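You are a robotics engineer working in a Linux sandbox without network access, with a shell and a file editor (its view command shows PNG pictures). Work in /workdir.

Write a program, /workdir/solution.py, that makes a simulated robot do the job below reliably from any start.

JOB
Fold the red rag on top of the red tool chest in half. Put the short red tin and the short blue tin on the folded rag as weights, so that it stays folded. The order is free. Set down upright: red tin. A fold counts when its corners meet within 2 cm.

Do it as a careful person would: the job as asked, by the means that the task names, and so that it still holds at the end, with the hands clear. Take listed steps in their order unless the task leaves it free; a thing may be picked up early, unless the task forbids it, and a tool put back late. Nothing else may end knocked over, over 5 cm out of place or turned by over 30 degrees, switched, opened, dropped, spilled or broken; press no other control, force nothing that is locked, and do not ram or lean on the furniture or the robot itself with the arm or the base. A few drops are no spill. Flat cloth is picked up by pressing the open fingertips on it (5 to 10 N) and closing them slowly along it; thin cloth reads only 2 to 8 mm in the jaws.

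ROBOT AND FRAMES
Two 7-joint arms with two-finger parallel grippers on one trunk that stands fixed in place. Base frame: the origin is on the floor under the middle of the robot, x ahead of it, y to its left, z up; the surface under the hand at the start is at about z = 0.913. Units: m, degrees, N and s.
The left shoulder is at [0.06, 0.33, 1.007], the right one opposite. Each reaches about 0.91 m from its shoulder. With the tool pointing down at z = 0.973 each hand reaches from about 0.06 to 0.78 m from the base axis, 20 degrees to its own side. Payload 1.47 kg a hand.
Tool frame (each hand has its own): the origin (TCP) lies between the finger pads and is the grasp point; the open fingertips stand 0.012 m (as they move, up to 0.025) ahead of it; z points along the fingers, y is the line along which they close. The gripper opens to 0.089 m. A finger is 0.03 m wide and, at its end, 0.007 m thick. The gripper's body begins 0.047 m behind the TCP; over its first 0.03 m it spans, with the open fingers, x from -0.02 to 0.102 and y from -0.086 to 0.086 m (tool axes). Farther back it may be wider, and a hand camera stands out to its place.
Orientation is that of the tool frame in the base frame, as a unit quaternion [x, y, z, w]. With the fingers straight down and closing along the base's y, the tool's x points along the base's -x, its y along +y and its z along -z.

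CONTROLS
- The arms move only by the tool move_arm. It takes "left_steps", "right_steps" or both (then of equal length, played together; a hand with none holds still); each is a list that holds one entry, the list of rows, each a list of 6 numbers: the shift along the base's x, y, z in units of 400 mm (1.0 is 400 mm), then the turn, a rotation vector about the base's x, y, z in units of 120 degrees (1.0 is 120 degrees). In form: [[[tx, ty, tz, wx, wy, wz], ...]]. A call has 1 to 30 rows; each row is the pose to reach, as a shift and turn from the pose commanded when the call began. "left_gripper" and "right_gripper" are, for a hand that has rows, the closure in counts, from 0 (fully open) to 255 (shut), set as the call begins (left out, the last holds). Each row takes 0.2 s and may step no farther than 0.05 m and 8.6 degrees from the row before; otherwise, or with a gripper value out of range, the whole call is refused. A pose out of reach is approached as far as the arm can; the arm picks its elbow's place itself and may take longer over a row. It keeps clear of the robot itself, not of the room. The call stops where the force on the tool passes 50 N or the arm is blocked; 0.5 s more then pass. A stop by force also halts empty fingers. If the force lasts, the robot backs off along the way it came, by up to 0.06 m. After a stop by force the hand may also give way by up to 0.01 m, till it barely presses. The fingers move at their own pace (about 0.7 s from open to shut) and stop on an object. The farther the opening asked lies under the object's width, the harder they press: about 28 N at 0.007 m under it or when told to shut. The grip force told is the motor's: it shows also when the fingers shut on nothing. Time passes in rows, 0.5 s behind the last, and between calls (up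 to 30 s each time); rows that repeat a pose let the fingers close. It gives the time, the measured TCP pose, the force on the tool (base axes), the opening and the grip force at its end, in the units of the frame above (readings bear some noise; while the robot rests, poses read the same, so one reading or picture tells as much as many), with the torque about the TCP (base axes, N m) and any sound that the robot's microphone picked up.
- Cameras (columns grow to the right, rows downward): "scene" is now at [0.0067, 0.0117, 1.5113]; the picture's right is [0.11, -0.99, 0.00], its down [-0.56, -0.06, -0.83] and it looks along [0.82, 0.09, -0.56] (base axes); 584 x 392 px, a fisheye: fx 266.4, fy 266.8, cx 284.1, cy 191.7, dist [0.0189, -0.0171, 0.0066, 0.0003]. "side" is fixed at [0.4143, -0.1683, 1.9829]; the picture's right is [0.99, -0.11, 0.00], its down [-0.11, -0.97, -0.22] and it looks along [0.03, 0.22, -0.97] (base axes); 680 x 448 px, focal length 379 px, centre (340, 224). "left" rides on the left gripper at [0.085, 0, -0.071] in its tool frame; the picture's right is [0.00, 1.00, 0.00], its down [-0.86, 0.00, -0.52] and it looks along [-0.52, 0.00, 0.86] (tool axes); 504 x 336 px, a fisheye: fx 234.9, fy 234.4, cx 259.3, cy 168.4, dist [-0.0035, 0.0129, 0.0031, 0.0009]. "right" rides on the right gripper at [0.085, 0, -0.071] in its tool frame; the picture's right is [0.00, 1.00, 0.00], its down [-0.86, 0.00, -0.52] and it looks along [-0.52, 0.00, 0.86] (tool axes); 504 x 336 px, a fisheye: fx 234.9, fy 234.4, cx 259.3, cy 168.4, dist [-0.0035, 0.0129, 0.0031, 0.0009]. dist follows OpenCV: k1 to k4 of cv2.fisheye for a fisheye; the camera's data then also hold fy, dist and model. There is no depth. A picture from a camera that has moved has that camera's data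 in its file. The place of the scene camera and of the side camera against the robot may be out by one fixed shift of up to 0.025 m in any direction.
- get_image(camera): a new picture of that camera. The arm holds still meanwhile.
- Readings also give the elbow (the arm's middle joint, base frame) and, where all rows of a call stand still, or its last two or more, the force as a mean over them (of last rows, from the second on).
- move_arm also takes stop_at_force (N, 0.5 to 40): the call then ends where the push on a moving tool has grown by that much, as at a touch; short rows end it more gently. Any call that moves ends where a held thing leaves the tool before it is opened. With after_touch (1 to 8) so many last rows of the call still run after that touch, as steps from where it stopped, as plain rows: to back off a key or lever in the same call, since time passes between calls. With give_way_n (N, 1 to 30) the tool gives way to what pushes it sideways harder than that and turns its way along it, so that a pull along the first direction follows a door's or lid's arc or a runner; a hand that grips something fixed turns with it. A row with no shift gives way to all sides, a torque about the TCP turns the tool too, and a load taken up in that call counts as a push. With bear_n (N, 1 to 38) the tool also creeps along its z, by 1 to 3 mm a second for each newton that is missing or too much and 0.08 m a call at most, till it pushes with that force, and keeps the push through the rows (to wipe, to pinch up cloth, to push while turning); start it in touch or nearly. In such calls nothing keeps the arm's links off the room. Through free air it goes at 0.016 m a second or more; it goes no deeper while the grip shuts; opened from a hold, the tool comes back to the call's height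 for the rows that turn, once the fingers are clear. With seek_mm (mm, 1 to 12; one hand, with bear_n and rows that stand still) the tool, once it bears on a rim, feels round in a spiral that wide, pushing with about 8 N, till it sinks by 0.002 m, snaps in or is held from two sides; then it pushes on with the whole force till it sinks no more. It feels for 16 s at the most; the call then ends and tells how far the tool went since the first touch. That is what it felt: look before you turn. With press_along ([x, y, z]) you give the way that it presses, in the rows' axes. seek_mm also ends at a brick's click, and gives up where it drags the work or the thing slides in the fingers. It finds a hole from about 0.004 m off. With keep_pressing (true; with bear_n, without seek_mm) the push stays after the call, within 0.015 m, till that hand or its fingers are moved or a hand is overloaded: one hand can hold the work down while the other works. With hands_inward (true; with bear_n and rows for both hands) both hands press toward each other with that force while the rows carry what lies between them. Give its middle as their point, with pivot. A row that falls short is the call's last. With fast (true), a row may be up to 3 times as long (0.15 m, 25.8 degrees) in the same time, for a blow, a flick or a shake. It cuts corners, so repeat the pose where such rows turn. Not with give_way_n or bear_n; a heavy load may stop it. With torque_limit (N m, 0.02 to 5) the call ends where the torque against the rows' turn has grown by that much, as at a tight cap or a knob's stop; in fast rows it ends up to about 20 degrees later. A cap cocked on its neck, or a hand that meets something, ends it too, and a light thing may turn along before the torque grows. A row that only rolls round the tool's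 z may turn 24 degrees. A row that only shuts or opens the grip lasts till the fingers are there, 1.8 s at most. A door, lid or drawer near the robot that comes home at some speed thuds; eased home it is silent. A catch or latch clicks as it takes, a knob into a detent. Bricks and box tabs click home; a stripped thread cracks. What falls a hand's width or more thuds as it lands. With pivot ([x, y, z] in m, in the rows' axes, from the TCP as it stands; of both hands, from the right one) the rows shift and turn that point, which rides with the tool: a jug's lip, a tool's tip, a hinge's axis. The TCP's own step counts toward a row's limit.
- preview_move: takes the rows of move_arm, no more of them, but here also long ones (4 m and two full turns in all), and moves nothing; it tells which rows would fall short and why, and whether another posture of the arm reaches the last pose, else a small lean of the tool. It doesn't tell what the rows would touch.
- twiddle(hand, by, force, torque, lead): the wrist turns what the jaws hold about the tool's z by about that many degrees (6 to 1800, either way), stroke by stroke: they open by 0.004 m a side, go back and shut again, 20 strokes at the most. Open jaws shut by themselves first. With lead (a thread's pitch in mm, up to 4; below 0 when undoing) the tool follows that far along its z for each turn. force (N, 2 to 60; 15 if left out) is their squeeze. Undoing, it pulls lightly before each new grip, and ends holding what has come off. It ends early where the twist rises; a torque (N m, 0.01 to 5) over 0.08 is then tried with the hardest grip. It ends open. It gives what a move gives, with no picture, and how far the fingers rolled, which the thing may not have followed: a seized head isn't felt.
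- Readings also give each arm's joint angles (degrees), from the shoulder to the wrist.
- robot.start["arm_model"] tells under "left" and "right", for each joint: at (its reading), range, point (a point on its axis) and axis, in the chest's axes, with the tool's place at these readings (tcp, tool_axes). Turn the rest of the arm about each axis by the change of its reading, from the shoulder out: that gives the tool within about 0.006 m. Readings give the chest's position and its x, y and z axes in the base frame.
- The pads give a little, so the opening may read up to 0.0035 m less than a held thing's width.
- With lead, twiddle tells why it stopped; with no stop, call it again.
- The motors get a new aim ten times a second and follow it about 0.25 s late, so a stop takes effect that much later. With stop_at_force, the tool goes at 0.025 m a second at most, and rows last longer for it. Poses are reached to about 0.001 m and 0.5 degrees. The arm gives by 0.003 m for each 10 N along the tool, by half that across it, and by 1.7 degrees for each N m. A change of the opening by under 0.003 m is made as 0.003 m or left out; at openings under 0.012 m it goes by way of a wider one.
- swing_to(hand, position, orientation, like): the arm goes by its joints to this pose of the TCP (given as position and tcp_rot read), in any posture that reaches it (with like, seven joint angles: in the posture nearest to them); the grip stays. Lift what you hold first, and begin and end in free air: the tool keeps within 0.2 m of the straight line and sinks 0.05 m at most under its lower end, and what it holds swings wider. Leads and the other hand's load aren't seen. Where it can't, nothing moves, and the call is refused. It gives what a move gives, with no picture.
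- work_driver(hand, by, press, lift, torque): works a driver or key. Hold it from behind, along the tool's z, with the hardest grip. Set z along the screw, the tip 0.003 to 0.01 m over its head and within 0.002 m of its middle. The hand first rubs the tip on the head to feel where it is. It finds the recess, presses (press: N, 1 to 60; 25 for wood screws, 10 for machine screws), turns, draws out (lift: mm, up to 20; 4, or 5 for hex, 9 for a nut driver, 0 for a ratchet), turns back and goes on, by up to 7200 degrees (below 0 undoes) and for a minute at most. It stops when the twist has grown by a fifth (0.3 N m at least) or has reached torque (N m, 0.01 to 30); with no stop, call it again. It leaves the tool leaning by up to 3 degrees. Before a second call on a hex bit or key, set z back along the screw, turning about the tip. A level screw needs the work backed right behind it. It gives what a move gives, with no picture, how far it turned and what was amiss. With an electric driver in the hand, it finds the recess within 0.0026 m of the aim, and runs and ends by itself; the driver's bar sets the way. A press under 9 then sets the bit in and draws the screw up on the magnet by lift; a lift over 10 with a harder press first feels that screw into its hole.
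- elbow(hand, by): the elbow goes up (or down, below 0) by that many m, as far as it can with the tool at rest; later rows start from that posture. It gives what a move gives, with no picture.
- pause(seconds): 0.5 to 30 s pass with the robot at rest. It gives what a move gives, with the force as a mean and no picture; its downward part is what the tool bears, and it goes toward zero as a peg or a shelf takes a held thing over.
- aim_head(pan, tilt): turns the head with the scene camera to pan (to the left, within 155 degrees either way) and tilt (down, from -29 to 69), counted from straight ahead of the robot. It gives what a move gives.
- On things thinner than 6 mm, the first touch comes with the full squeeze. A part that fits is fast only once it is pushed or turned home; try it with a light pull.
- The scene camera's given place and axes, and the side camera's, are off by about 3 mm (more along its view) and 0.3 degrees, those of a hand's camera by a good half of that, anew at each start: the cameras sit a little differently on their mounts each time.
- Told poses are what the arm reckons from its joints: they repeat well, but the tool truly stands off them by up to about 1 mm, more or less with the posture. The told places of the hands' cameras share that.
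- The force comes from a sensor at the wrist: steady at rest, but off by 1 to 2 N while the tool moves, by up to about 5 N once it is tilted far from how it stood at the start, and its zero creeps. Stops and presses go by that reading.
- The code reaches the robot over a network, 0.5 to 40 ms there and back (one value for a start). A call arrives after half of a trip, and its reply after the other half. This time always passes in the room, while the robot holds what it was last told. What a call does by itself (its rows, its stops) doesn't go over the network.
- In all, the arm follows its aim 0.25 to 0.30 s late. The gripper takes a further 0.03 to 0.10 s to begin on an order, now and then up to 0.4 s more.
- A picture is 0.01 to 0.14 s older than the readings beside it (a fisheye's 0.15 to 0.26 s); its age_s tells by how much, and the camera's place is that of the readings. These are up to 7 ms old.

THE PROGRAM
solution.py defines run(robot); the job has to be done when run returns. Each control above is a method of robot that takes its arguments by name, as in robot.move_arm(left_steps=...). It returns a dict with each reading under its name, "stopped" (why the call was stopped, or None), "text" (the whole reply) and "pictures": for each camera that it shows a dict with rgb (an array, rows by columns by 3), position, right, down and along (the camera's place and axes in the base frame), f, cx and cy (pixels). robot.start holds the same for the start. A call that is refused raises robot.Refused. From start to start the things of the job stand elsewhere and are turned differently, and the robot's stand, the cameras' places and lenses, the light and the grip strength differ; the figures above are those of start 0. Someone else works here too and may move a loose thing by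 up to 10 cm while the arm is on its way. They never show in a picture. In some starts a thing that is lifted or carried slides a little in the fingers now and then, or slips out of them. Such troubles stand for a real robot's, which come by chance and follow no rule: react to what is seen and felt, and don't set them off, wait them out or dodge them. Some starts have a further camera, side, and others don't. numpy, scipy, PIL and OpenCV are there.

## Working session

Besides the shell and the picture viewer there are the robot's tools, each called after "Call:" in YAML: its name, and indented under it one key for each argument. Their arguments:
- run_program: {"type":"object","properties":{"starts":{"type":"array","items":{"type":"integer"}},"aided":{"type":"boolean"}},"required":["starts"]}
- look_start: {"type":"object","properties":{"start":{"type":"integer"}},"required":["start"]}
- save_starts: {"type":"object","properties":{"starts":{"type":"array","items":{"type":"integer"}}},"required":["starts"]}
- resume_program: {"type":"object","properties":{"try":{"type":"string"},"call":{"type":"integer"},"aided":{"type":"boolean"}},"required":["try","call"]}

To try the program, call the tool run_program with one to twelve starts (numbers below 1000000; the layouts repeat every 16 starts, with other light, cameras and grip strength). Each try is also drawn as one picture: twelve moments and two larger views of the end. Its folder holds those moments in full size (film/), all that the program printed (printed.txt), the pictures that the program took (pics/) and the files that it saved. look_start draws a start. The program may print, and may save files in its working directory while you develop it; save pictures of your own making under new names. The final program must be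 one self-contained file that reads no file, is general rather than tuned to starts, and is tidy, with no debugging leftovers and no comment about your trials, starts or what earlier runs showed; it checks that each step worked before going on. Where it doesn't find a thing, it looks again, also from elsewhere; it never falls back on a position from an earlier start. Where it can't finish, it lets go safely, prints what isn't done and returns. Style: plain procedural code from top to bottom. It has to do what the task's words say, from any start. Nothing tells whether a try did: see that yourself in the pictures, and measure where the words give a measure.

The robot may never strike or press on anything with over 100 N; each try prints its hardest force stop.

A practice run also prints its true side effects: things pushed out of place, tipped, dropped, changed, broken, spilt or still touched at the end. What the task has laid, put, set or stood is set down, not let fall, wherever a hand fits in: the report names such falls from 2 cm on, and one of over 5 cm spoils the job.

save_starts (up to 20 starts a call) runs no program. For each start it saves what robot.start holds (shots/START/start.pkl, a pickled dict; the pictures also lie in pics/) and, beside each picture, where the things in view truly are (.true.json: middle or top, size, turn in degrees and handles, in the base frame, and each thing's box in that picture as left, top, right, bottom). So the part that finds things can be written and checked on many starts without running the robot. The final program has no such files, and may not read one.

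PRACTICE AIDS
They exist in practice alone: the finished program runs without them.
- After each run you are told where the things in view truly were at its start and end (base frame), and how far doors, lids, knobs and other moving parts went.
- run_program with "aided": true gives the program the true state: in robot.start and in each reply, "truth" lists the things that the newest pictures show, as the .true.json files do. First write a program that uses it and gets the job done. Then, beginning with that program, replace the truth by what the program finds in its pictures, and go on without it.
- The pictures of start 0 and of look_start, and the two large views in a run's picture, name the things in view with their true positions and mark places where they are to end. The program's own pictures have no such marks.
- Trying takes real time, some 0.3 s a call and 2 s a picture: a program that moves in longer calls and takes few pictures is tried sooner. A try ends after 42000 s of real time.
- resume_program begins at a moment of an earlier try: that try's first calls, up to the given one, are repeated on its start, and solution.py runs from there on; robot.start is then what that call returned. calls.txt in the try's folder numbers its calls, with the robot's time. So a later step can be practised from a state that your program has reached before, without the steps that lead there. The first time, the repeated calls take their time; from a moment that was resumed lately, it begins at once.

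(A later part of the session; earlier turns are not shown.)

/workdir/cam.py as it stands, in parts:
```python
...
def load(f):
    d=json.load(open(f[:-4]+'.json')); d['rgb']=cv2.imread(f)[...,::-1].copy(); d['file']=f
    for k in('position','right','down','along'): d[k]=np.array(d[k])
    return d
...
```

Call:
run_program:
  starts: [208,210,211,213,214,215,216,218,219,220,223]
  aided: true

```text
start 208: the program ran to its end; ended at 199 s after 112 calls; force stops 0; side effects: none; picture: runs/019_start208/film.png
truly, at the start (base frame, m): shop rag middle [0.569, -0.051, 0.914], its own corners [[0.665, 0.149, 0.914], [0.38, 0.048, 0.914], [0.476, -0.241, 0.914], [0.761, -0.14, 0.914]], 100% lying open; mechanic's chest top top [0.57, 0.1, 0.913], turned -90.0 degrees; paste tin middle [0.683, 0.319, 0.948], turned -74.0 degrees; tips tin middle [0.418, 0.42, 0.938], turned 65.0 degrees; wax tin middle [0.53, 0.411, 0.943], turned 180.0 degrees; mechanic chest wrenches drawer middle [0.496, 0.1, 0.836], slid to 0.0 (shut 0.0, open 0.344); tee hex key middle [0.76, -0.19, 1.395], turned -90.0 degrees; tee hex key middle [0.76, -0.025, 1.398], turned -90.0 degrees
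truly, at the end (base frame, m): shop rag middle [0.654, -0.016, 0.915], its own corners [[0.685, 0.154, 0.914], [0.681, 0.147, 0.924], [0.762, -0.142, 0.922], [0.752, -0.143, 0.914]], 53% lying open; mechanic's chest top top [0.57, 0.1, 0.913], turned -90.0 degrees; paste tin middle [0.641, 0.031, 0.95], turned -64.0 degrees; tips tin middle [0.665, -0.062, 0.94], turned 71.0 degrees; wax tin middle [0.53, 0.411, 0.943], turned 180.0 degrees; tip twelve drawer middle [0.679, -0.62, 1.157], slid to 0.0 (shut 0.0, open 0.144); tip twenty drawer middle [0.679, -0.62, 1.229], slid to 0.0 (shut 0.0, open 0.144); tip five drawer middle [0.679, -0.62, 1.085], slid to 0.0 (shut 0.0, open 0.144)
truly, parts that move: mechanic chest wrenches drawer slides from 0 (shut) to 344 (open) mm: 0 at the start, 0 to 0 on the way, 0 at the end; mechanic chest sockets drawer slides from 0 (shut) to 344 (open) mm: 0 at the start, 0 to 0 on the way, 0 at the end; mechanic chest drills drawer slides from 0 (shut) to 344 (open) mm: 0 at the start, 0 to 0 on the way, 0 at the end; tip twelve drawer slides from 0 (shut) to 144 (open) mm: 0 at the start, 0 to 0 on the way, 0 at the end; tip twenty drawer slides from 0 (shut) to 144 (open) mm: 0 at the start, 0 to 0 on the way, 0 at the end; tip five drawer slides from 0 (shut) to 144 (open) mm: 0 at the start, 0 to 0 on the way, 0 at the end; mechanic chest files drawer slides from 0 (shut) to 344 (open) mm: 0 at the start, 0 to 0 on the way, 0 at the end; mechanic chest clamps drawer slides from 0 (shut) to 344 (open) mm: 0 at the start, 0 to 0 on the way, 0 at the end
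Setback: a move was stopped: stopped in row 12 (left hand): the held thing left the tool; the commanded pose is now the measured one
Done: the rag is folded and both tins stand on it.

start 210: the program ran to its end; ended at 155 s after 88 calls; force stops 0; side effects: none; picture: runs/019_start210/film.png
truly, at the start (base frame, m): shop rag middle [0.569, -0.051, 0.914], its own corners [[0.665, 0.149, 0.914], [0.38, 0.048, 0.914], [0.476, -0.241, 0.914], [0.761, -0.139, 0.914]], 100% lying open; mechanic's chest top top [0.57, 0.1, 0.913], turned -90.0 degrees; paste tin middle [0.526, 0.225, 0.948], turned 21.0 degrees; tips tin middle [0.671, 0.225, 0.938], turned 174.0 degrees; wax tin middle [0.602, 0.38, 0.943], turned 180.0 degrees; mechanic chest wrenches drawer middle [0.496, 0.1, 0.836], slid to 0.0 (shut 0.0, open 0.344)
truly, at the end (base frame, m): shop rag middle [0.655, -0.015, 0.915], its own corners [[0.687, 0.154, 0.914], [0.682, 0.149, 0.924], [0.755, -0.14, 0.923], [0.753, -0.141, 0.914]], 53% lying open; mechanic's chest top top [0.57, 0.1, 0.913], turned -90.0 degrees; paste tin middle [0.644, 0.032, 0.95], turned 17.0 degrees; tips tin middle [0.668, -0.059, 0.94], turned 166.0 degrees; wax tin middle [0.602, 0.38, 0.943], turned 180.0 degrees; tip twelve drawer middle [0.679, -0.62, 1.157], slid to 0.0 (shut 0.0, open 0.144); tip twenty drawer middle [0.679, -0.62, 1.229], slid to 0.0 (shut 0.0, open 0.144)
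truly, parts that move: mechanic chest wrenches drawer slides from 0 (shut) to 344 (open) mm: 0 at the start, 0 to 0 on the way, 0 at the end; mechanic chest sockets drawer slides from 0 (shut) to 344 (open) mm: 0 at the start, 0 to 0 on the way, 0 at the end; mechanic chest drills drawer slides from 0 (shut) to 344 (open) mm: 0 at the start, 0 to 0 on the way, 0 at the end; tip twelve drawer slides from 0 (shut) to 144 (open) mm: 0 at the start, 0 to 0 on the way, 0 at the end; tip twenty drawer slides from 0 (shut) to 144 (open) mm: 0 at the start, 0 to 0 on the way, 0 at the end; tip five drawer slides from 0 (shut) to 144 (open) mm: 0 at the start, 0 to 0 on the way, 0 at the end; mechanic chest files drawer slides from 0 (shut) to 344 (open) mm: 0 at the start, 0 to 0 on the way, 0 at the end; mechanic chest clamps drawer slides from 0 (shut) to 344 (open) mm: 0 at the start, 0 to 0 on the way, 0 at the end
Done: the rag is folded and both tins stand on it.

start 211: the program ran to its end; ended at 961 s after 520 calls; force stops 0; side effects: paste tin was let fall 4 cm into its place; picture: runs/019_start211/film.png
truly, at the start (base frame, m): shop rag middle [0.519, -0.101, 0.914], its own corners [[0.615, 0.099, 0.914], [0.33, -0.002, 0.914], [0.426, -0.291, 0.914], [0.711, -0.19, 0.914]], 100% lying open; mechanic's chest top top [0.52, 0.05, 0.913], turned -90.0 degrees; paste tin middle [0.677, 0.201, 0.948], turned 113.0 degrees; tips tin middle [0.69, 0.131, 0.938], turned 175.0 degrees; mechanic chest wrenches drawer middle [0.446, 0.05, 0.836], slid to 0.0 (shut 0.0, open 0.344); wax tin middle [0.613, 0.33, 0.943], turned 180.0 degrees; tee hex key middle [0.71, 0.09, 1.401], turned -90.0 degrees; tee hex key middle [0.71, 0.255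, 1.404], turned -90.0 degrees; mechanic chest sockets drawer middle [0.446, 0.05, 0.761], slid to 0.0 (shut 0.0, open 0.344)
truly, at the end (base frame, m): shop rag middle [0.593, -0.079, 0.915], its own corners [[0.611, 0.091, 0.914], [0.615, 0.088, 0.923], [0.704, -0.198, 0.925], [0.694, -0.201, 0.914]], 54% lying open; mechanic's chest top top [0.52, 0.05, 0.913], turned -90.0 degrees; paste tin middle [0.558, 0.066, 0.95], turned -96.0 degrees; tips tin middle [0.609, -0.125, 0.94], turned 175.0 degrees; wax tin middle [0.613, 0.33, 0.943], turned 180.0 degrees; tip twelve drawer middle [0.629, -0.67, 1.157], slid to 0.0 (shut 0.0, open 0.144); tip twenty drawer middle [0.629, -0.67, 1.229], slid to 0.0 (shut 0.0, open 0.144); tip five drawer middle [0.629, -0.67, 1.085], slid to 0.0 (shut 0.0, open 0.144)
truly, parts that move: mechanic chest wrenches drawer slides from 0 (shut) to 344 (open) mm: 0 at the start, 0 to 0 on the way, 0 at the end; mechanic chest sockets drawer slides from 0 (shut) to 344 (open) mm: 0 at the start, 0 to 0 on the way, 0 at the end; mechanic chest drills drawer slides from 0 (shut) to 344 (open) mm: 0 at the start, 0 to 0 on the way, 0 at the end; tip twelve drawer slides from 0 (shut) to 144 (open) mm: 0 at the start, 0 to 0 on the way, 0 at the end; tip twenty drawer slides from 0 (shut) to 144 (open) mm: 0 at the start, 0 to 0 on the way, 0 at the end; tip five drawer slides from 0 (shut) to 144 (open) mm: 0 at the start, 0 to 0 on the way, 0 at the end; mechanic chest files drawer slides from 0 (shut) to 344 (open) mm: 0 at the start, 0 to 0 on the way, 0 at the end; mechanic chest clamps drawer slides from 0 (shut) to 344 (open) mm: 0 at the start, 0 to 0 on the way, 0 at the end
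Setback: a corner of the rag was missed
Setback: a move was stopped: stopped in row 11 (left hand): the held thing left the tool; the commanded pose is now the measured one
Setback: a move was stopped: stopped in row 4 (left hand): the arm was blocked; the commanded pose is now the measured one
Setback: a move was stopped: stopped in row 4 (left hand): the arm was blocked (forearm on something outside); the commanded pose is now the measured one
Setback: a move was stopped: stopped in row 4 (left hand): the arm was blocked (forearm on something outside); the commanded pose is now the measured one
Setback: a move was stopped: stopped in row 4 (left hand): the arm was blocked; the commanded pose is now the measured one
Setback: a move was stopped: stopped in row 7 (left hand): the arm was blocked (forearm on something outside); the commanded pose is now the measured one
Setback: a move was stopped: stopped in row 14 (left hand): the arm was blocked (forearm on something outside); the commanded pose is now the measured one
Setback: a move was stopped: stopped in row 14 (left hand): the arm was blocked (forearm on something outside); the commanded pose is now the measured one
Setback: a move was stopped: stopped in row 15 (left hand): the arm was blocked (forearm on something outside); the commanded pose is now the measured one
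Setback: a move was stopped: stopped in row 15 (left hand): the arm was blocked (forearm on something outside); the commanded pose is now the measured one
Setback: a move was stopped: stopped in row 15 (left hand): the arm was blocked (forearm on something outside); the commanded pose is now the measured one
Setback: a move was stopped: stopped in row 15 (left hand): the arm was blocked (forearm on something outside); the commanded pose is now the measured one
Setback: a move was stopped: stopped in row 14 (left hand): the arm was blocked (forearm on something outside); the commanded pose is now the measured one
Not done: put the red tin on the rag

start 213: the program ran to its end; ended at 154 s after 89 calls; force stops 0; side effects: none; picture: runs/019_start213/film.png
truly, at the start (base frame, m): shop rag middle [0.519, -0.051, 0.914], its own corners [[0.615, 0.149, 0.914], [0.33, 0.048, 0.914], [0.426, -0.241, 0.914], [0.711, -0.14, 0.914]], 100% lying open; mechanic's chest top top [0.52, 0.1, 0.913], turned -90.0 degrees; paste tin middle [0.359, 0.359, 0.948], turned -14.0 degrees; tips tin middle [0.563, 0.229, 0.938], turned -129.0 degrees; wax tin middle [0.48, 0.44, 0.943], turned 180.0 degrees; mechanic chest wrenches drawer middle [0.446, 0.1, 0.836], slid to 0.0 (shut 0.0, open 0.344); tee hex key middle [0.71, -0.025, 1.398], turned -90.0 degrees; tee hex key middle [0.71, -0.19, 1.395], turned -90.0 degrees; mechanic chest sockets drawer middle [0.446, 0.1, 0.761], slid to 0.0 (shut 0.0, open 0.344)
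truly, at the end (base frame, m): shop rag middle [0.604, -0.015, 0.915], its own corners [[0.634, 0.154, 0.914], [0.633, 0.149, 0.925], [0.711, -0.142, 0.922], [0.701, -0.142, 0.914]], 53% lying open; mechanic's chest top top [0.52, 0.1, 0.913], turned -90.0 degrees; paste tin middle [0.617, -0.059, 0.95], turned -14.0 degrees; tips tin middle [0.597, 0.032, 0.94], turned -126.0 degrees; wax tin middle [0.48, 0.44, 0.943], turned 180.0 degrees; tip five drawer middle [0.629, -0.62, 1.085], slid to 0.0 (shut 0.0, open 0.144); mechanic chest wrenches drawer middle [0.446, 0.1, 0.836], slid to 0.0 (shut 0.0, open 0.344)
truly, parts that move: mechanic chest wrenches drawer slides from 0 (shut) to 344 (open) mm: 0 at the start, 0 to 0 on the way, 0 at the end; mechanic chest sockets drawer slides from 0 (shut) to 344 (open) mm: 0 at the start, 0 to 0 on the way, 0 at the end; mechanic chest drills drawer slides from 0 (shut) to 344 (open) mm: 0 at the start, 0 to 0 on the way, 0 at the end; tip twelve drawer slides from 0 (shut) to 144 (open) mm: 0 at the start, 0 to 0 on the way, 0 at the end; tip five drawer slides from 0 (shut) to 144 (open) mm: 0 at the start, 0 to 0 on the way, 0 at the end; shroud twelve drawer slides from 0 (shut) to 144 (open) mm: 0 at the start, 0 to 0 on the way, 0 at the end; mechanic chest files drawer slides from 0 (shut) to 344 (open) mm: 0 at the start, 0 to 0 on the way, 0 at the end; mechanic chest clamps drawer slides from 0 (shut) to 344 (open) mm: 0 at the start, 0 to 0 on the way, 0 at the end
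Done: the rag is folded and both tins stand on it.

start 214: the program ran to its end; ended at 160 s after 88 calls; force stops 0; side effects: none; picture: runs/019_start214/film.png
truly, at the start (base frame, m): shop rag middle [0.569, -0.001, 0.914], its own corners [[0.665, 0.199, 0.914], [0.38, 0.098, 0.914], [0.476, -0.191, 0.914], [0.761, -0.09, 0.914]], 100% lying open; mechanic's chest top top [0.57, 0.15, 0.913], turned -90.0 degrees; paste tin middle [0.648, 0.272, 0.948], turned 154.0 degrees; tips tin middle [0.57, 0.407, 0.938], turned 49.0 degrees; mechanic chest wrenches drawer middle [0.496, 0.15, 0.836], slid to 0.0 (shut 0.0, open 0.344); wax tin middle [0.651, 0.43, 0.943], turned 180.0 degrees; mechanic chest sockets drawer middle [0.496, 0.15, 0.761], slid to 0.0 (shut 0.0, open 0.344)
truly, at the end (base frame, m): shop rag middle [0.651, 0.031, 0.915], its own corners [[0.674, 0.201, 0.914], [0.675, 0.199, 0.924], [0.759, -0.089, 0.923], [0.755, -0.091, 0.914]], 53% lying open; mechanic's chest top top [0.57, 0.15, 0.913], turned -90.0 degrees; paste tin middle [0.639, 0.079, 0.95], turned 159.0 degrees; tips tin middle [0.665, -0.012, 0.94], turned 52.0 degrees; wax tin middle [0.651, 0.43, 0.943], turned 180.0 degrees; tip twelve drawer middle [0.679, -0.57, 1.157], slid to 0.0 (shut 0.0, open 0.144); tip twenty drawer middle [0.679, -0.57, 1.229], slid to 0.0 (shut 0.0, open 0.144); tip five drawer middle [0.679, -0.57, 1.085], slid to 0.0 (shut 0.0, open 0.144); mechanic chest wrenches drawer middle [0.496, 0.15, 0.836], slid to 0.0 (shut 0.0, open 0.344); shroud five drawer middle [0.679, -0.57, 1.301], slid to 0.0 (shut 0.0, open 0.144)
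truly, parts that move: mechanic chest wrenches drawer slides from 0 (shut) to 344 (open) mm: 0 at the start, 0 to 0 on the way, 0 at the end; mechanic chest sockets drawer slides from 0 (shut) to 344 (open) mm: 0 at the start, 0 to 0 on the way, 0 at the end; mechanic chest drills drawer slides from 0 (shut) to 344 (open) mm: 0 at the start, 0 to 0 on the way, 0 at the end; tip twelve drawer slides from 0 (shut) to 144 (open) mm: 0 at the start, 0 to 0 on the way, 0 at the end; tip twenty drawer slides from 0 (shut) to 144 (open) mm: 0 at the start, 0 to 0 on the way, 0 at the end; tip five drawer slides from 0 (shut) to 144 (open) mm: 0 at the start, 0 to 0 on the way, 0 at the end; mechanic chest files drawer slides from 0 (shut) to 344 (open) mm: 0 at the start, 0 to 0 on the way, 0 at the end; mechanic chest clamps drawer slides from 0 (shut) to 344 (open) mm: 0 at the start, 0 to 0 on the way, 0 at the end
Done: the rag is folded and both tins stand on it.

start 215: the program ran to its end; ended at 169 s after 90 calls; force stops 0; side effects: none; picture: runs/019_start215/film.png
truly, at the start (base frame, m): shop rag middle [0.569, -0.101, 0.914], its own corners [[0.665, 0.099, 0.914], [0.38, -0.002, 0.914], [0.476, -0.291, 0.914], [0.761, -0.19, 0.914]], 100% lying open; mechanic's chest top top [0.57, 0.05, 0.913], turned -90.0 degrees; paste tin middle [0.584, 0.32, 0.948], turned -125.0 degrees; tips tin middle [0.754, 0.176, 0.938], turned -124.0 degrees; mechanic chest wrenches drawer middle [0.496, 0.05, 0.836], slid to 0.0 (shut 0.0, open 0.344); mechanic chest sockets drawer middle [0.496, 0.05, 0.761], slid to 0.0 (shut 0.0, open 0.344); wax tin middle [0.694, 0.33, 0.943], turned 180.0 degrees
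truly, at the end (base frame, m): shop rag middle [0.651, -0.067, 0.915], its own corners [[0.684, 0.103, 0.914], [0.68, 0.096, 0.924], [0.757, -0.195, 0.922], [0.748, -0.194, 0.914]], 53% lying open; mechanic's chest top top [0.57, 0.05, 0.913], turned -90.0 degrees; paste tin middle [0.664, -0.114, 0.95], turned -120.0 degrees; tips tin middle [0.644, -0.025, 0.94], turned -141.0 degrees; wax tin middle [0.694, 0.33, 0.943], turned 180.0 degrees
truly, parts that move: mechanic chest wrenches drawer slides from 0 (shut) to 344 (open) mm: 0 at the start, 0 to 0 on the way, 0 at the end; mechanic chest sockets drawer slides from 0 (shut) to 344 (open) mm: 0 at the start, 0 to 0 on the way, 0 at the end; mechanic chest drills drawer slides from 0 (shut) to 344 (open) mm: 0 at the start, 0 to 0 on the way, 0 at the end; mechanic chest files drawer slides from 0 (shut) to 344 (open) mm: 0 at the start, 0 to 0 on the way, 0 at the end; tip five drawer slides from 0 (shut) to 144 (open) mm: 0 at the start, 0 to 0 on the way, 0 at the end; mechanic chest clamps drawer slides from 0 (shut) to 344 (open) mm: 0 at the start, 0 to 0 on the way, 0 at the end
Done: the rag is folded and both tins stand on it.

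start 216: the program ran to its end; ended at 190 s after 111 calls; force stops 0; side effects: none; picture: runs/019_start216/film.png
truly, at the start (base frame, m): shop rag middle [0.519, -0.051, 0.914], its own corners [[0.615, 0.149, 0.914], [0.33, 0.048, 0.914], [0.426, -0.241, 0.914], [0.711, -0.14, 0.914]], 100% lying open; mechanic's chest top top [0.52, 0.1, 0.913], turned -90.0 degrees; paste tin middle [0.381, 0.284, 0.948], turned -68.0 degrees; tips tin middle [0.664, 0.244, 0.938], turned 163.0 degrees; mechanic chest wrenches drawer middle [0.446, 0.1, 0.836], slid to 0.0 (shut 0.0, open 0.344); wax tin middle [0.581, 0.38, 0.943], turned 180.0 degrees; tee hex key middle [0.71, -0.19, 1.395], turned -90.0 degrees; tee hex key middle [0.71, -0.025, 1.398], turned -90.0 degrees; mechanic chest sockets drawer middle [0.446, 0.1, 0.761], slid to 0.0 (shut 0.0, open 0.344)
truly, at the end (base frame, m): shop rag middle [0.604, -0.017, 0.915], its own corners [[0.634, 0.154, 0.914], [0.628, 0.147, 0.924], [0.705, -0.141, 0.925], [0.704, -0.141, 0.914]], 53% lying open; mechanic's chest top top [0.52, 0.1, 0.913], turned -90.0 degrees; paste tin middle [0.619, -0.061, 0.95], turned -63.0 degrees; tips tin middle [0.594, 0.03, 0.94], turned 168.0 degrees; wax tin middle [0.581, 0.38, 0.943], turned 180.0 degrees; tip five drawer middle [0.629, -0.62, 1.085], slid to 0.0 (shut 0.0, open 0.144); mechanic chest wrenches drawer middle [0.446, 0.1, 0.836], slid to 0.0 (shut 0.0, open 0.344)
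truly, parts that move: mechanic chest wrenches drawer slides from 0 (shut) to 344 (open) mm: 0 at the start, 0 to 0 on the way, 0 at the end; mechanic chest sockets drawer slides from 0 (shut) to 344 (open) mm: 0 at the start, 0 to 0 on the way, 0 at the end; mechanic chest drills drawer slides from 0 (shut) to 344 (open) mm: 0 at the start, 0 to 0 on the way, 0 at the end; tip twelve drawer slides from 0 (shut) to 144 (open) mm: 0 at the start, 0 to 0 on the way, 0 at the end; tip twenty drawer slides from 0 (shut) to 144 (open) mm: 0 at the start, 0 to 0 on the way, 0 at the end; tip five drawer slides from 0 (shut) to 144 (open) mm: 0 at the start, 0 to 0 on the way, 0 at the end; mechanic chest files drawer slides from 0 (shut) to 344 (open) mm: 0 at the start, 0 to 0 on the way, 0 at the end; mechanic chest clamps drawer slides from 0 (shut) to 344 (open) mm: 0 at the start, 0 to 0 on the way, 0 at the end
Setback: the blue tin is not in the fingers
Done: the rag is folded and both tins stand on it.

start 218: the program ran to its end; ended at 217 s after 115 calls; force stops 0; side effects: none; picture: runs/019_start218/film.png
truly, at the start (base frame, m): shop rag middle [0.519, -0.001, 0.914], its own corners [[0.615, 0.199, 0.914], [0.33, 0.098, 0.914], [0.426, -0.191, 0.914], [0.711, -0.09, 0.914]], 100% lying open; mechanic's chest top top [0.52, 0.15, 0.913], turned -90.0 degrees; paste tin middle [0.345, 0.391, 0.948], turned 58.0 degrees; tips tin middle [0.671, 0.272, 0.938], turned 41.0 degrees; wax tin middle [0.48, 0.397, 0.943], turned 180.0 degrees; mechanic chest wrenches drawer middle [0.446, 0.15, 0.836], slid to 0.0 (shut 0.0, open 0.344)
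truly, at the end (base frame, m): shop rag middle [0.603, 0.035, 0.915], its own corners [[0.635, 0.205, 0.914], [0.63, 0.199, 0.924], [0.711, -0.09, 0.922], [0.701, -0.092, 0.914]], 53% lying open; mechanic's chest top top [0.52, 0.15, 0.913], turned -90.0 degrees; paste tin middle [0.616, -0.008, 0.95], turned 48.0 degrees; tips tin middle [0.598, 0.078, 0.94], turned 20.0 degrees; wax tin middle [0.48, 0.397, 0.943], turned 180.0 degrees; tip twelve drawer middle [0.629, -0.57, 1.157], slid to 0.0 (shut 0.0, open 0.144); tip twenty drawer middle [0.629, -0.57, 1.229], slid to 0.0 (shut 0.0, open 0.144); tip five drawer middle [0.629, -0.57, 1.085], slid to 0.0 (shut 0.0, open 0.144); shroud five drawer middle [0.629, -0.57, 1.301], slid to 0.0 (shut 0.0, open 0.144); mechanic chest wrenches drawer middle [0.446, 0.15, 0.836], slid to 0.0 (shut 0.0, open 0.344); shroud twelve drawer middle [0.629, -0.57, 1.373], slid to 0.0 (shut 0.0, open 0.144); tip fourteen drawer middle [0.629, -0.69, 1.157], slid to 0.0 (shut 0.0, open 0.144)
truly, parts that move: mechanic chest wrenches drawer slides from 0 (shut) to 344 (open) mm: 0 at the start, 0 to 0 on the way, 0 at the end; mechanic chest sockets drawer slides from 0 (shut) to 344 (open) mm: 0 at the start, 0 to 0 on the way, 0 at the end; mechanic chest drills drawer slides from 0 (shut) to 344 (open) mm: 0 at the start, 0 to 0 on the way, 0 at the end; tip twelve drawer slides from 0 (shut) to 144 (open) mm: 0 at the start, 0 to 0 on the way, 0 at the end; tip five drawer slides from 0 (shut) to 144 (open) mm: 0 at the start, 0 to 0 on the way, 0 at the end; shroud twelve drawer slides from 0 (shut) to 144 (open) mm: 0 at the start, 0 to 0 on the way, 0 at the end; mechanic chest files drawer slides from 0 (shut) to 344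 (open) mm: 0 at the start, 0 to 0 on the way, 0 at the end; mechanic chest clamps drawer slides from 0 (shut) to 344 (open) mm: 0 at the start, 0 to 0 on the way, 0 at the end
Setback: the blue tin is not in the fingers
Done: the rag is folded and both tins stand on it.

start 219: the program ran to its end; ended at 156 s after 88 calls; force stops 0; side effects: none; picture: runs/019_start219/film.png
truly, at the start (base frame, m): shop rag middle [0.569, -0.101, 0.914], its own corners [[0.665, 0.099, 0.914], [0.38, -0.002, 0.914], [0.476, -0.291, 0.914], [0.761, -0.189, 0.914]], 100% lying open; mechanic's chest top top [0.57, 0.05, 0.913], turned -90.0 degrees; paste tin middle [0.403, 0.15, 0.948], turned 51.0 degrees; tips tin middle [0.62, 0.218, 0.938], turned -111.0 degrees; mechanic chest wrenches drawer middle [0.496, 0.05, 0.836], slid to 0.0 (shut 0.0, open 0.344); wax tin middle [0.661, 0.33, 0.943], turned 180.0 degrees; mechanic chest sockets drawer middle [0.496, 0.05, 0.761], slid to 0.0 (shut 0.0, open 0.344)
truly, at the end (base frame, m): shop rag middle [0.655, -0.066, 0.915], its own corners [[0.688, 0.103, 0.914], [0.683, 0.097, 0.924], [0.763, -0.193, 0.922], [0.753, -0.194, 0.914]], 53% lying open; mechanic's chest top top [0.57, 0.05, 0.913], turned -90.0 degrees; paste tin middle [0.671, -0.113, 0.95], turned 46.0 degrees; tips tin middle [0.645, -0.019, 0.94], turned -109.0 degrees; wax tin middle [0.661, 0.33, 0.943], turned 180.0 degrees
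truly, parts that move: mechanic chest wrenches drawer slides from 0 (shut) to 344 (open) mm: 0 at the start, 0 to 0 on the way, 0 at the end; mechanic chest sockets drawer slides from 0 (shut) to 344 (open) mm: 0 at the start, 0 to 0 on the way, 0 at the end; mechanic chest drills drawer slides from 0 (shut) to 344 (open) mm: 0 at the start, 0 to 0 on the way, 0 at the end; mechanic chest files drawer slides from 0 (shut) to 344 (open) mm: 0 at the start, 0 to 0 on the way, 0 at the end; tip five drawer slides from 0 (shut) to 144 (open) mm: 0 at the start, 0 to 0 on the way, 0 at the end; mechanic chest clamps drawer slides from 0 (shut) to 344 (open) mm: 0 at the start, 0 to 0 on the way, 0 at the end
Done: the rag is folded and both tins stand on it.

start 220: the program ran to its end; ended at 154 s after 88 calls; force stops 0; side effects: none; picture: runs/019_start220/film.png
truly, at the start (base frame, m): shop rag middle [0.569, -0.101, 0.914], its own corners [[0.665, 0.099, 0.914], [0.38, -0.002, 0.914], [0.476, -0.291, 0.914], [0.761, -0.19, 0.914]], 100% lying open; mechanic's chest top top [0.57, 0.05, 0.913], turned -90.0 degrees; paste tin middle [0.418, 0.212, 0.948], turned -168.0 degrees; tips tin middle [0.588, 0.325, 0.938], turned 173.0 degrees; wax tin middle [0.431, 0.33, 0.943], turned 180.0 degrees; mechanic chest wrenches drawer middle [0.496, 0.05, 0.836], slid to 0.0 (shut 0.0, open 0.344); mechanic chest sockets drawer middle [0.496, 0.05, 0.761], slid to 0.0 (shut 0.0, open 0.344)
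truly, at the end (base frame, m): shop rag middle [0.657, -0.065, 0.915], its own corners [[0.691, 0.105, 0.914], [0.684, 0.099, 0.924], [0.757, -0.191, 0.923], [0.755, -0.192, 0.914]], 53% lying open; mechanic's chest top top [0.57, 0.05, 0.913], turned -90.0 degrees; paste tin middle [0.671, -0.111, 0.95], turned -165.0 degrees; tips tin middle [0.647, -0.017, 0.94], turned 173.0 degrees; wax tin middle [0.431, 0.33, 0.943], turned 180.0 degrees
truly, parts that move: mechanic chest wrenches drawer slides from 0 (shut) to 344 (open) mm: 0 at the start, 0 to 0 on the way, 0 at the end; mechanic chest sockets drawer slides from 0 (shut) to 344 (open) mm: 0 at the start, 0 to 0 on the way, 0 at the end; mechanic chest drills drawer slides from 0 (shut) to 344 (open) mm: 0 at the start, 0 to 0 on the way, 0 at the end; mechanic chest files drawer slides from 0 (shut) to 344 (open) mm: 0 at the start, 0 to 0 on the way, 0 at the end; tip five drawer slides from 0 (shut) to 144 (open) mm: 0 at the start, 0 to 0 on the way, 0 at the end; mechanic chest clamps drawer slides from 0 (shut) to 344 (open) mm: 0 at the start, 0 to 0 on the way, 0 at the end
Done: the rag is folded and both tins stand on it.

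start 223: the program ran to its end; ended at 167 s after 90 calls; force stops 0; side effects: none; picture: runs/019_start223/film.png
truly, at the start (base frame, m): shop rag middle [0.569, -0.001, 0.914], its own corners [[0.665, 0.199, 0.914], [0.38, 0.098, 0.914], [0.476, -0.191, 0.914], [0.761, -0.09, 0.914]], 100% lying open; mechanic's chest top top [0.57, 0.15, 0.913], turned -90.0 degrees; paste tin middle [0.486, 0.426, 0.948], turned 150.0 degrees; tips tin middle [0.731, 0.291, 0.938], turned 135.0 degrees; wax tin middle [0.58, 0.43, 0.943], turned 180.0 degrees; mechanic chest wrenches drawer middle [0.496, 0.15, 0.836], slid to 0.0 (shut 0.0, open 0.344); tee hex key middle [0.76, -0.14, 1.395], turned -90.0 degrees; tee hex key middle [0.76, 0.025, 1.398], turned -90.0 degrees
truly, at the end (base frame, m): shop rag middle [0.657, 0.032, 0.915], its own corners [[0.677, 0.203, 0.914], [0.681, 0.198, 0.923], [0.767, -0.089, 0.923], [0.758, -0.09, 0.914]], 54% lying open; mechanic's chest top top [0.57, 0.15, 0.913], turned -90.0 degrees; paste tin middle [0.641, 0.081, 0.95], turned 154.0 degrees; tips tin middle [0.674, -0.015, 0.94], turned 131.0 degrees; wax tin middle [0.58, 0.43, 0.943], turned 180.0 degrees; tip twelve drawer middle [0.679, -0.57, 1.157], slid to 0.0 (shut 0.0, open 0.144); tip twenty drawer middle [0.679, -0.57, 1.229], slid to 0.0 (shut 0.0, open 0.144); tip five drawer middle [0.679, -0.57, 1.085], slid to 0.0 (shut 0.0, open 0.144); mechanic chest wrenches drawer middle [0.496, 0.15, 0.836], slid to 0.0 (shut 0.0, open 0.344); shroud five drawer middle [0.679, -0.57, 1.301], slid to 0.0 (shut 0.0, open 0.144)
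truly, parts that move: mechanic chest wrenches drawer slides from 0 (shut) to 344 (open) mm: 0 at the start, 0 to 0 on the way, 0 at the end; mechanic chest sockets drawer slides from 0 (shut) to 344 (open) mm: 0 at the start, 0 to 0 on the way, 0 at the end; mechanic chest drills drawer slides from 0 (shut) to 344 (open) mm: 0 at the start, 0 to 0 on the way, 0 at the end; tip twelve drawer slides from 0 (shut) to 144 (open) mm: 0 at the start, 0 to 0 on the way, 0 at the end; tip twenty drawer slides from 0 (shut) to 144 (open) mm: 0 at the start, 0 to 0 on the way, 0 at the end; tip five drawer slides from 0 (shut) to 144 (open) mm: 0 at the start, 0 to 0 on the way, 0 at the end; mechanic chest files drawer slides from 0 (shut) to 344 (open) mm: 0 at the start, 0 to 0 on the way, 0 at the end; mechanic chest clamps drawer slides from 0 (shut) to 344 (open) mm: 0 at the start, 0 to 0 on the way, 0 at the end
Done: the rag is folded and both tins stand on it.
```

```bash
cd /workdir; head -42 runs/019_start211/debug.txt | cut -c1-210; for d in runs/019*; do grep survey $d/debug.txt | tail -1 | sed 's/.*sides//'; done
```

```text
15 survey blue 0.55 [-3, -2] grey 0.52 [-2, -3] red~ 0.62 [0, -2] sides [300, 297, 301, 297] 0.0891 fold L[-302, -6, 0] R[-302, -6, 0] top 0.916
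17 corner err(in,in) [2, 1] from guess [1, -2]
18 corner err(in,in) [-1, 1] from guess [-1, 1]
39 survey blue 0.55 [-3, -2] grey 0.52 [-3, -3] red~ 0.61 [0, -1] sides [301, 295, 299, 288] 0.0884 fold L[-299, -6, 1] R[-293, -1, 0] top 0.921
41 corner err(in,in) [2, 1] from guess [2, -2]
42 corner err(in,in) [-1, -1] from guess [-1, 2]
47 corner err(in,in) [-3, 1] from guess [-7, 4]
48 corner err(in,in) [1, 0] from guess [5, -6]
66 survey blue 0.55 [-3, -2] grey 0.51 [-2, -3] red~ 0.62 [-1, -2] sides [299, 141, 304, 154] 0.0469 fold L[3, -4, 9] R[9, 0, 11] top 0.926
69 refit red 0.59 [-1, -1]
69 lid [-0.93 -0.36  0.  ] 0.000
72 refit red 0.49 [4, 1]
72 lid [-0.88 -0.48  0.  ] -0.022
74 transfer blue left [0.685, 0.131, 0.955, 117.212, -20.0] [0.608, -0.124, 0.959, 115.273, -20.0] merit 0.027 lift 59
76 refit blue 0.47 [6, 0]
80 stop stopped in row 19 (left hand): the force on the tool changed by as much as was asked; the  ('left', [0.6086, -0.1246, 0.9615], [-0.2, -1.0, -0.3], 0.058)
95 survey blue 0.71 [-2, -1] grey 0.50 [-2, -4] red~ 0.63 [-1, -2] sides [300, 141, 304, 155] 0.0469 fold L[3, -4, 9] R[9, 0, 11] top 0.926
98 refit red 0.58 [-1, -1]
98 lid [-0.92 -0.38  0.  ] -0.003
101 refit red 0.52 [3, 2]
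101 lid [-0.93 -0.36  0.  ] -0.034
103 transfer red left [0.669, 0.196, 0.955, 22.5, 10.0] [0.482, 0.209, 0.955, 210.0, 10.0] merit 0.037 lift 44
105 refit red 0.53 [1, -1]
110 stop stopped in row 19 (left hand): the force on the tool changed by as much as was asked; the  ('left', [0.4824, 0.2086, 0.9558], [0.0, -0.2, -1.6], 0.0676)
126 survey blue 0.70 [-3, -1] grey 0.51 [-2, -4] red~ 0.59 [-3, -3] sides [299, 141, 304, 154] 0.0468 fold L[3, -4, 9] R[9, 0, 11] top 0.926
129 refit red 0.52 [-1, 1]
129 lid [-0.89 -0.46  0.  ] 0.024
132 refit red 0.51 [1, -2]
132 lid [-0.87 -0.5   0.  ] 0.004
135 refit red 0.45 [5, -2]
135 lid [-0.87 -0.5   0.  ] 0.005
138 refit red 0.57 [5, 2]
138 lid [-0.88 -0.48  0.  ] 0.000
141 refit red 0.51 [4, 5]
141 lid [-0.88 -0.48  0.  ] 0.000
144 refit red 0.50 [1, 5]
144 lid [-0.89 -0.46  0.  ] 0.000
147 refit red 0.54 [0, 3]
147 lid [-0.85 -0.52  0.  ] 0.071
150 transfer red left [0.452, 0.189, 0.954, 30.0, 30.0] [0.585, -0.031, 0.975, 59.882, -60.0] merit 0.035 lift 65
152 refit red 0.52 [2, -1]
155 stop stopped in row 11 (left hand): the held thing left the tool; the commanded pose is now the ('left', [0.4767, 0.149, 1.0039], [0.3, -0.5, 0.9], 0.0559)
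 [304, 136, 304, 151] 0.0395 fold L[-5, -6, 10] R[10, -1, 8] top 0.926
 [298, 137, 302, 149] 0.0386 fold L[-6, -4, 10] R[2, 1, 9] top 0.926
 [298, 140, 305, 153] 0.0443 fold L[3, -4, 9] R[10, 0, 11] top 0.926
 [299, 139, 303, 155] 0.0457 fold L[-2, -5, 11] R[10, -2, 8] top 0.926
 [296, 140, 306, 151] 0.0398 fold L[0, -2, 10] R[4, 1, 9] top 0.926
 [307, 137, 309, 152] 0.0461 fold L[-5, -6, 10] R[9, -3, 8] top 0.926
 [302, 138, 306, 148] 0.0459 fold L[-7, -5, 10] R[1, 0, 11] top 0.926
 [305, 136, 307, 155] 0.0460 fold L[-6, -5, 10] R[10, 0, 8] top 0.926
 [303, 139, 303, 155] 0.0457 fold L[-6, -5, 10] R[10, -1, 8] top 0.926
 [301, 139, 303, 148] 0.0453 fold L[-8, -4, 10] R[2, 1, 9] top 0.926
 [297, 145, 305, 150] 0.0460 fold L[3, -6, 9] R[9, -1, 9] top 0.927
```

View /workdir/runs/019_start211/film.png

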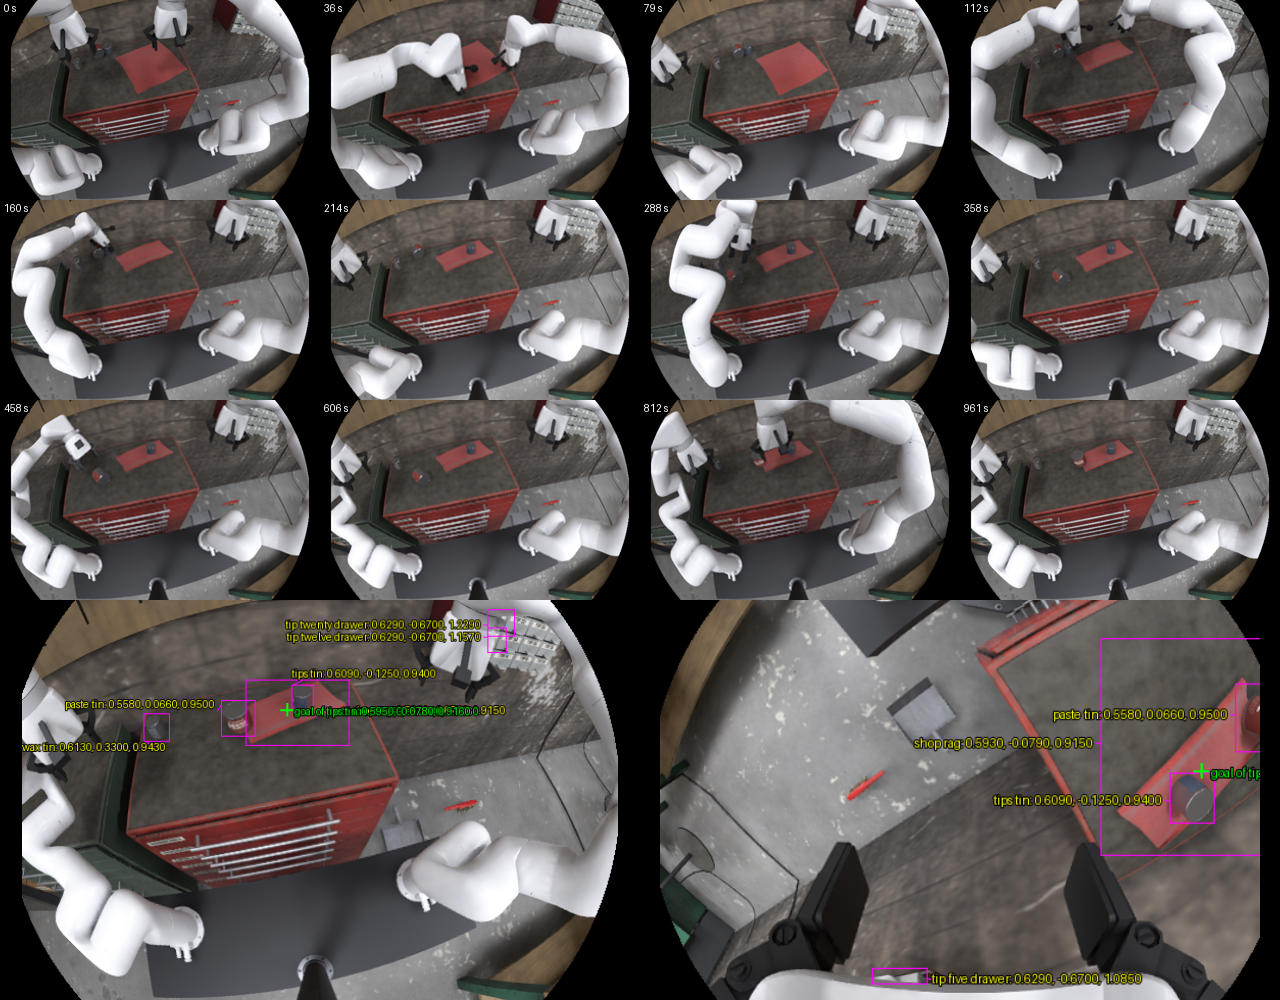

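```bash
cd /workdir && sed -n 43,200p runs/019_start211/debug.txt | grep -v -E "refit|lid " | cut -c1-215 | sed 's/; the commanded.*(.left/ /; s/stopped in row//' | head -24; python3 - <<'P'
import pickle,glob,numpy as np
L=pickle.load(open('runs/019_start211/log.pkl','rb'))
last=None
for i,(n,k,r) in enumerate(L[:205]):
    if n=='move_arm':
        e=np.array(r['left_elbow'])
        if last is None or abs(e[2]-last[2])>.035 or r['stopped']: print(i+1,r['time_s'],np.round(r['left_position'],2),np.round(e,2),np.round(r['left_joint angles']).astype(int),(r['stopped'] or '')[28:50]); last=e
for f in sorted(glob.glob('runs/01[39]*/log.pkl')):
    L=pickle.load(open(f,'rb'))
    E=np.array([r['left_elbow']+r['right_elbow'] for n,k,r in L if n=='move_arm'])
    print(f[5:-8],'min z',E[:,2].min(),E[:,5].min(),'max |y|',E[:,1].max(),E[:,4].min())
P
```

```text
172 survey blue 0.70 [-2, -1] grey 0.54 [-2, -3] red~ 0.58 [-2, -3] sides [299, 140, 305, 154] 0.0468 fold L[3, -4, 9] R[9, 0, 11] top 0.926
196 transfer red left [0.44, 0.153, 0.954, 35.0, 30.0] [0.585, -0.03, 0.975, 59.921, -60.0] merit 0.035 lift 65
199 stop  4 (left hand): the arm was blocked ', [0.4378, 0.151, 1.0038], [0.3, -0.6, 0.6], 0.0888)
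216 survey blue 0.72 [-3, -1] grey 0.50 [-2, -3] red~ 0.60 [-2, -2] sides [299, 141, 305, 155] 0.0468 fold L[3, -4, 9] R[9, 0, 11] top 0.926
243 transfer red left [0.44, 0.154, 0.954, 36.25, 30.0] [0.585, -0.03, 0.975, 59.919, -60.0] merit 0.035 lift 65
246 stop  4 (left hand): the arm was blocked (forearm on something outside); the comm ('left', [0.4397, 0.153, 0.9998], [0.4, -0.9, 0.7], 0.0888)
263 survey blue 0.70 [-3, -1] grey 0.48 [-2, -4] red~ 0.61 [-2, -3] sides [298, 141, 305, 154] 0.0468 fold L[3, -4, 9] R[9, 0, 11] top 0.926
287 transfer red left [0.44, 0.154, 0.954, 35.0, 30.0] [0.585, -0.03, 0.975, 59.911, -60.0] merit 0.035 lift 65
290 stop  4 (left hand): the arm was blocked (forearm on something outside); the comm ('left', [0.4403, 0.1541, 0.9938], [0.5, -0.9, 0.2], 0.0888)
307 survey blue 0.71 [-2, -1] grey 0.51 [-2, -3] red~ 0.61 [-2, -3] sides [298, 142, 304, 155] 0.0469 fold L[3, -4, 9] R[9, 0, 11] top 0.926
331 transfer red left [0.44, 0.154, 0.954, 35.0, 30.0] [0.585, -0.03, 0.975, 59.917, -60.0] merit 0.035 lift 65
334 stop  4 (left hand): the arm was blocked ', [0.438, 0.1509, 1.0047], [0.7, -0.5, 0.3], 0.0888)
351 survey blue 0.72 [-2, -1] grey 0.50 [-2, -3] red~ 0.60 [-2, -3] sides [299, 141, 304, 155] 0.0469 fold L[3, -4, 9] R[9, 0, 11] top 0.926
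375 transfer red left [0.44, 0.154, 0.954, 35.0, 30.0] [0.585, -0.03, 0.975, 59.899, -60.0] merit 0.035 lift 65
381 stop  7 (left hand): the arm was blocked (forearm on something outside); the comm ('left', [0.5314, 0.0419, 1.0184], [-0.2, -0.7, -1.9], 0.0684)
382 stop  5 (left hand): the arm was blocked (forearm on something outside); the comm ('left', [0.5301, 0.0414, 1.0188], [0.1, -0.8, -2.4], 0.0684)
399 survey blue 0.70 [-2, -1] red 0.53 [-2, -1] grey 0.50 [-3, -4] sides [298, 139, 304, 154] 0.0443 fold L[3, -4, 9] R[10, 0, 11] top 0.926
401 stop  14 (left hand): the arm was blocked (forearm on something outside); the com ('left', [0.4864, 0.0925, 1.0461], [0.0, -1.1, 0.4], 0.0888)
418 survey blue 0.72 [-2, -1] red 0.53 [-3, -1] grey 0.51 [-2, -4] sides [298, 140, 305, 154] 0.0443 fold L[3, -4, 9] R[10, 0, 11] top 0.926
420 stop  14 (left hand): the arm was blocked (forearm on something outside); the com ('left', [0.483, 0.0979, 1.0426], [0.0, -0.9, 0.2], 0.0888)
437 survey blue 0.71 [-2, -1] red 0.53 [-3, -1] grey 0.50 [-2, -3] sides [298, 140, 305, 154] 0.0444 fold L[3, -4, 9] R[10, 0, 11] top 0.926
439 stop  15 (left hand): the arm was blocked (forearm on something outside); the com ('left', [0.489, 0.0856, 1.044], [-0.4, -1.2, 0.4], 0.0888)
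456 survey blue 0.71 [-2, -1] red 0.52 [-3, -1] grey 0.50 [-2, -4] sides [298, 140, 305, 154] 0.0444 fold L[3, -4, 9] R[10, 0, 11] top 0.926
458 stop  15 (left hand): the arm was blocked (forearm on something outside); the com ('left', [0.4885, 0.0866, 1.0441], [0.2, -0.9, 0.2], 0.0888)
3 2.9 [0.41 0.3  1.1 ] [0.01 0.44 1.28] [  53  -32  -34  118  -17   90 -138] 
77 159.7 [0.69 0.13 0.95] [0.24 0.28 1.24] [ 18  29  -7  84  22  56 -61] 
80 170.9 [ 0.61 -0.12  0.96] [0.23 0.19 1.21] [ 39  36  -3  73  14  54 -34] ): the force on the to
83 179.9 [0.41 0.3  1.1 ] [-0.01  0.37  1.29] [  21  -25  -12  118   -5   87 -150] 
104 218.6 [0.67 0.2  1.04] [0.21 0.27 1.25] [  26   24  -16   77    1   72 -145] 
109 232.9 [0.48 0.21 1.  ] [0.11 0.32 1.3 ] [ 48  -1 -35 112   6  77  41] 
110 237.3 [0.48 0.21 0.96] [0.11 0.32 1.3 ] [ 47   1 -35 117   8  70  39] ): the force on the to
114 248.8 [0.41 0.3  1.1 ] [0.04 0.49 1.26] [  70  -40  -43  117  -26   94 -128] 
117 251.4 [0.57 0.27 1.09] [0.09 0.4  1.29] [  80  -18  -60  110  -31   66 -130] 
126 273.4 [0.33 0.36 1.17] [-0.    0.52  1.23] [  64  -51  -32  112  -27  112 -114] 
131 280.2 [0.43 0.16 1.03] [0.07 0.38 1.3 ] [ 73 -18 -26 128 -44  77 -71] 
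137 287.4 [0.51 0.16 1.03] [0.23 0.19 1.21] [ 48  38 -38  61   5 118 -31] 
140 291.3 [0.51 0.2  1.04] [0.2  0.23 1.25] [ 47  28 -49  76  22 110   3] 
146 298.7 [0.47 0.26 1.03] [0.04 0.42 1.29] [ 52 -23 -53 127  19  66  86] 
149 309.0 [0.33 0.36 1.17] [0.11 0.58 1.16] [ 94 -67 -33 109 -39 128 -91] 
151 312.4 [0.45 0.19 1.04] [0.18 0.52 1.2 ] [112 -54 -53 130 -70  97 -77] 
155 321.9 [0.48 0.15 1.  ] [0.23 0.49 1.2 ] [124 -53 -68 117 -61  93 -76] ): the held thing left
160 331.9 [0.41 0.3  1.1 ] [0.16 0.57 1.15] [ 104  -68  -46  113  -48  116 -103] 
174 361.9 [0.4  0.17 1.03] [0.2  0.58 1.1 ] [112 -78 -45 148 -80  97 -98] 
177 365.4 [0.42 0.13 1.03] [0.21 0.44 1.24] [130 -44 -60 124 -66 104 -55] 
183 372.1 [0.5  0.13 1.03] [0.32 0.3  1.15] [175 -61 -90  56 -59 140  11] 
195 392.4 [0.33 0.36 1.17] [0.28 0.51 1.08] [138 -86 -15 101 -46 158 -52] 
199 398.3 [0.44 0.15 1.  ] [0.34 0.43 1.02] [152 -93 -50 129 -96 143 -60] : the arm was blocked;
013_start1 min z 1.1801 1.2141 max |y| 0.572 -0.4011
013_start13 min z 1.216 1.2159 max |y| 0.5109 -0.3811
013_start14 min z 1.2141 1.25 max |y| 0.5159 -0.3908
013_start3 min z 1.1841 1.042 max |y| 0.5691 -0.526
013_start4 min z 1.2202 1.1939 max |y| 0.52 -0.4198
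013_start9 min z 1.2301 1.217 max |y| 0.4801 -0.4639
019_start208 min z 1.1978 1.2009 max |y| 0.494 -0.3931
019_start210 min z 1.2069 1.1951 max |y| 0.4642 -0.455
019_start211 min z 0.9971 1.252 max |y| 0.5821 -0.46
019_start213 min z 1.2191 1.2408 max |y| 0.5319 -0.3939
019_start214 min z 1.216 1.1839 max |y| 0.5159 -0.39
019_start215 min z 1.205 1.2091 max |y| 0.4129 -0.458
019_start216 min z 1.2232 1.239 max |y| 0.491 -0.4251
019_start218 min z 1.2241 1.2293 max |y| 0.494 -0.3879
019_start219 min z 1.2199 1.21 max |y| 0.4169 -0.4289
019_start220 min z 1.2199 1.211 max |y| 0.484 -0.426
019_start223 min z 1.2128 1.182 max |y| 0.458 -0.3759
```

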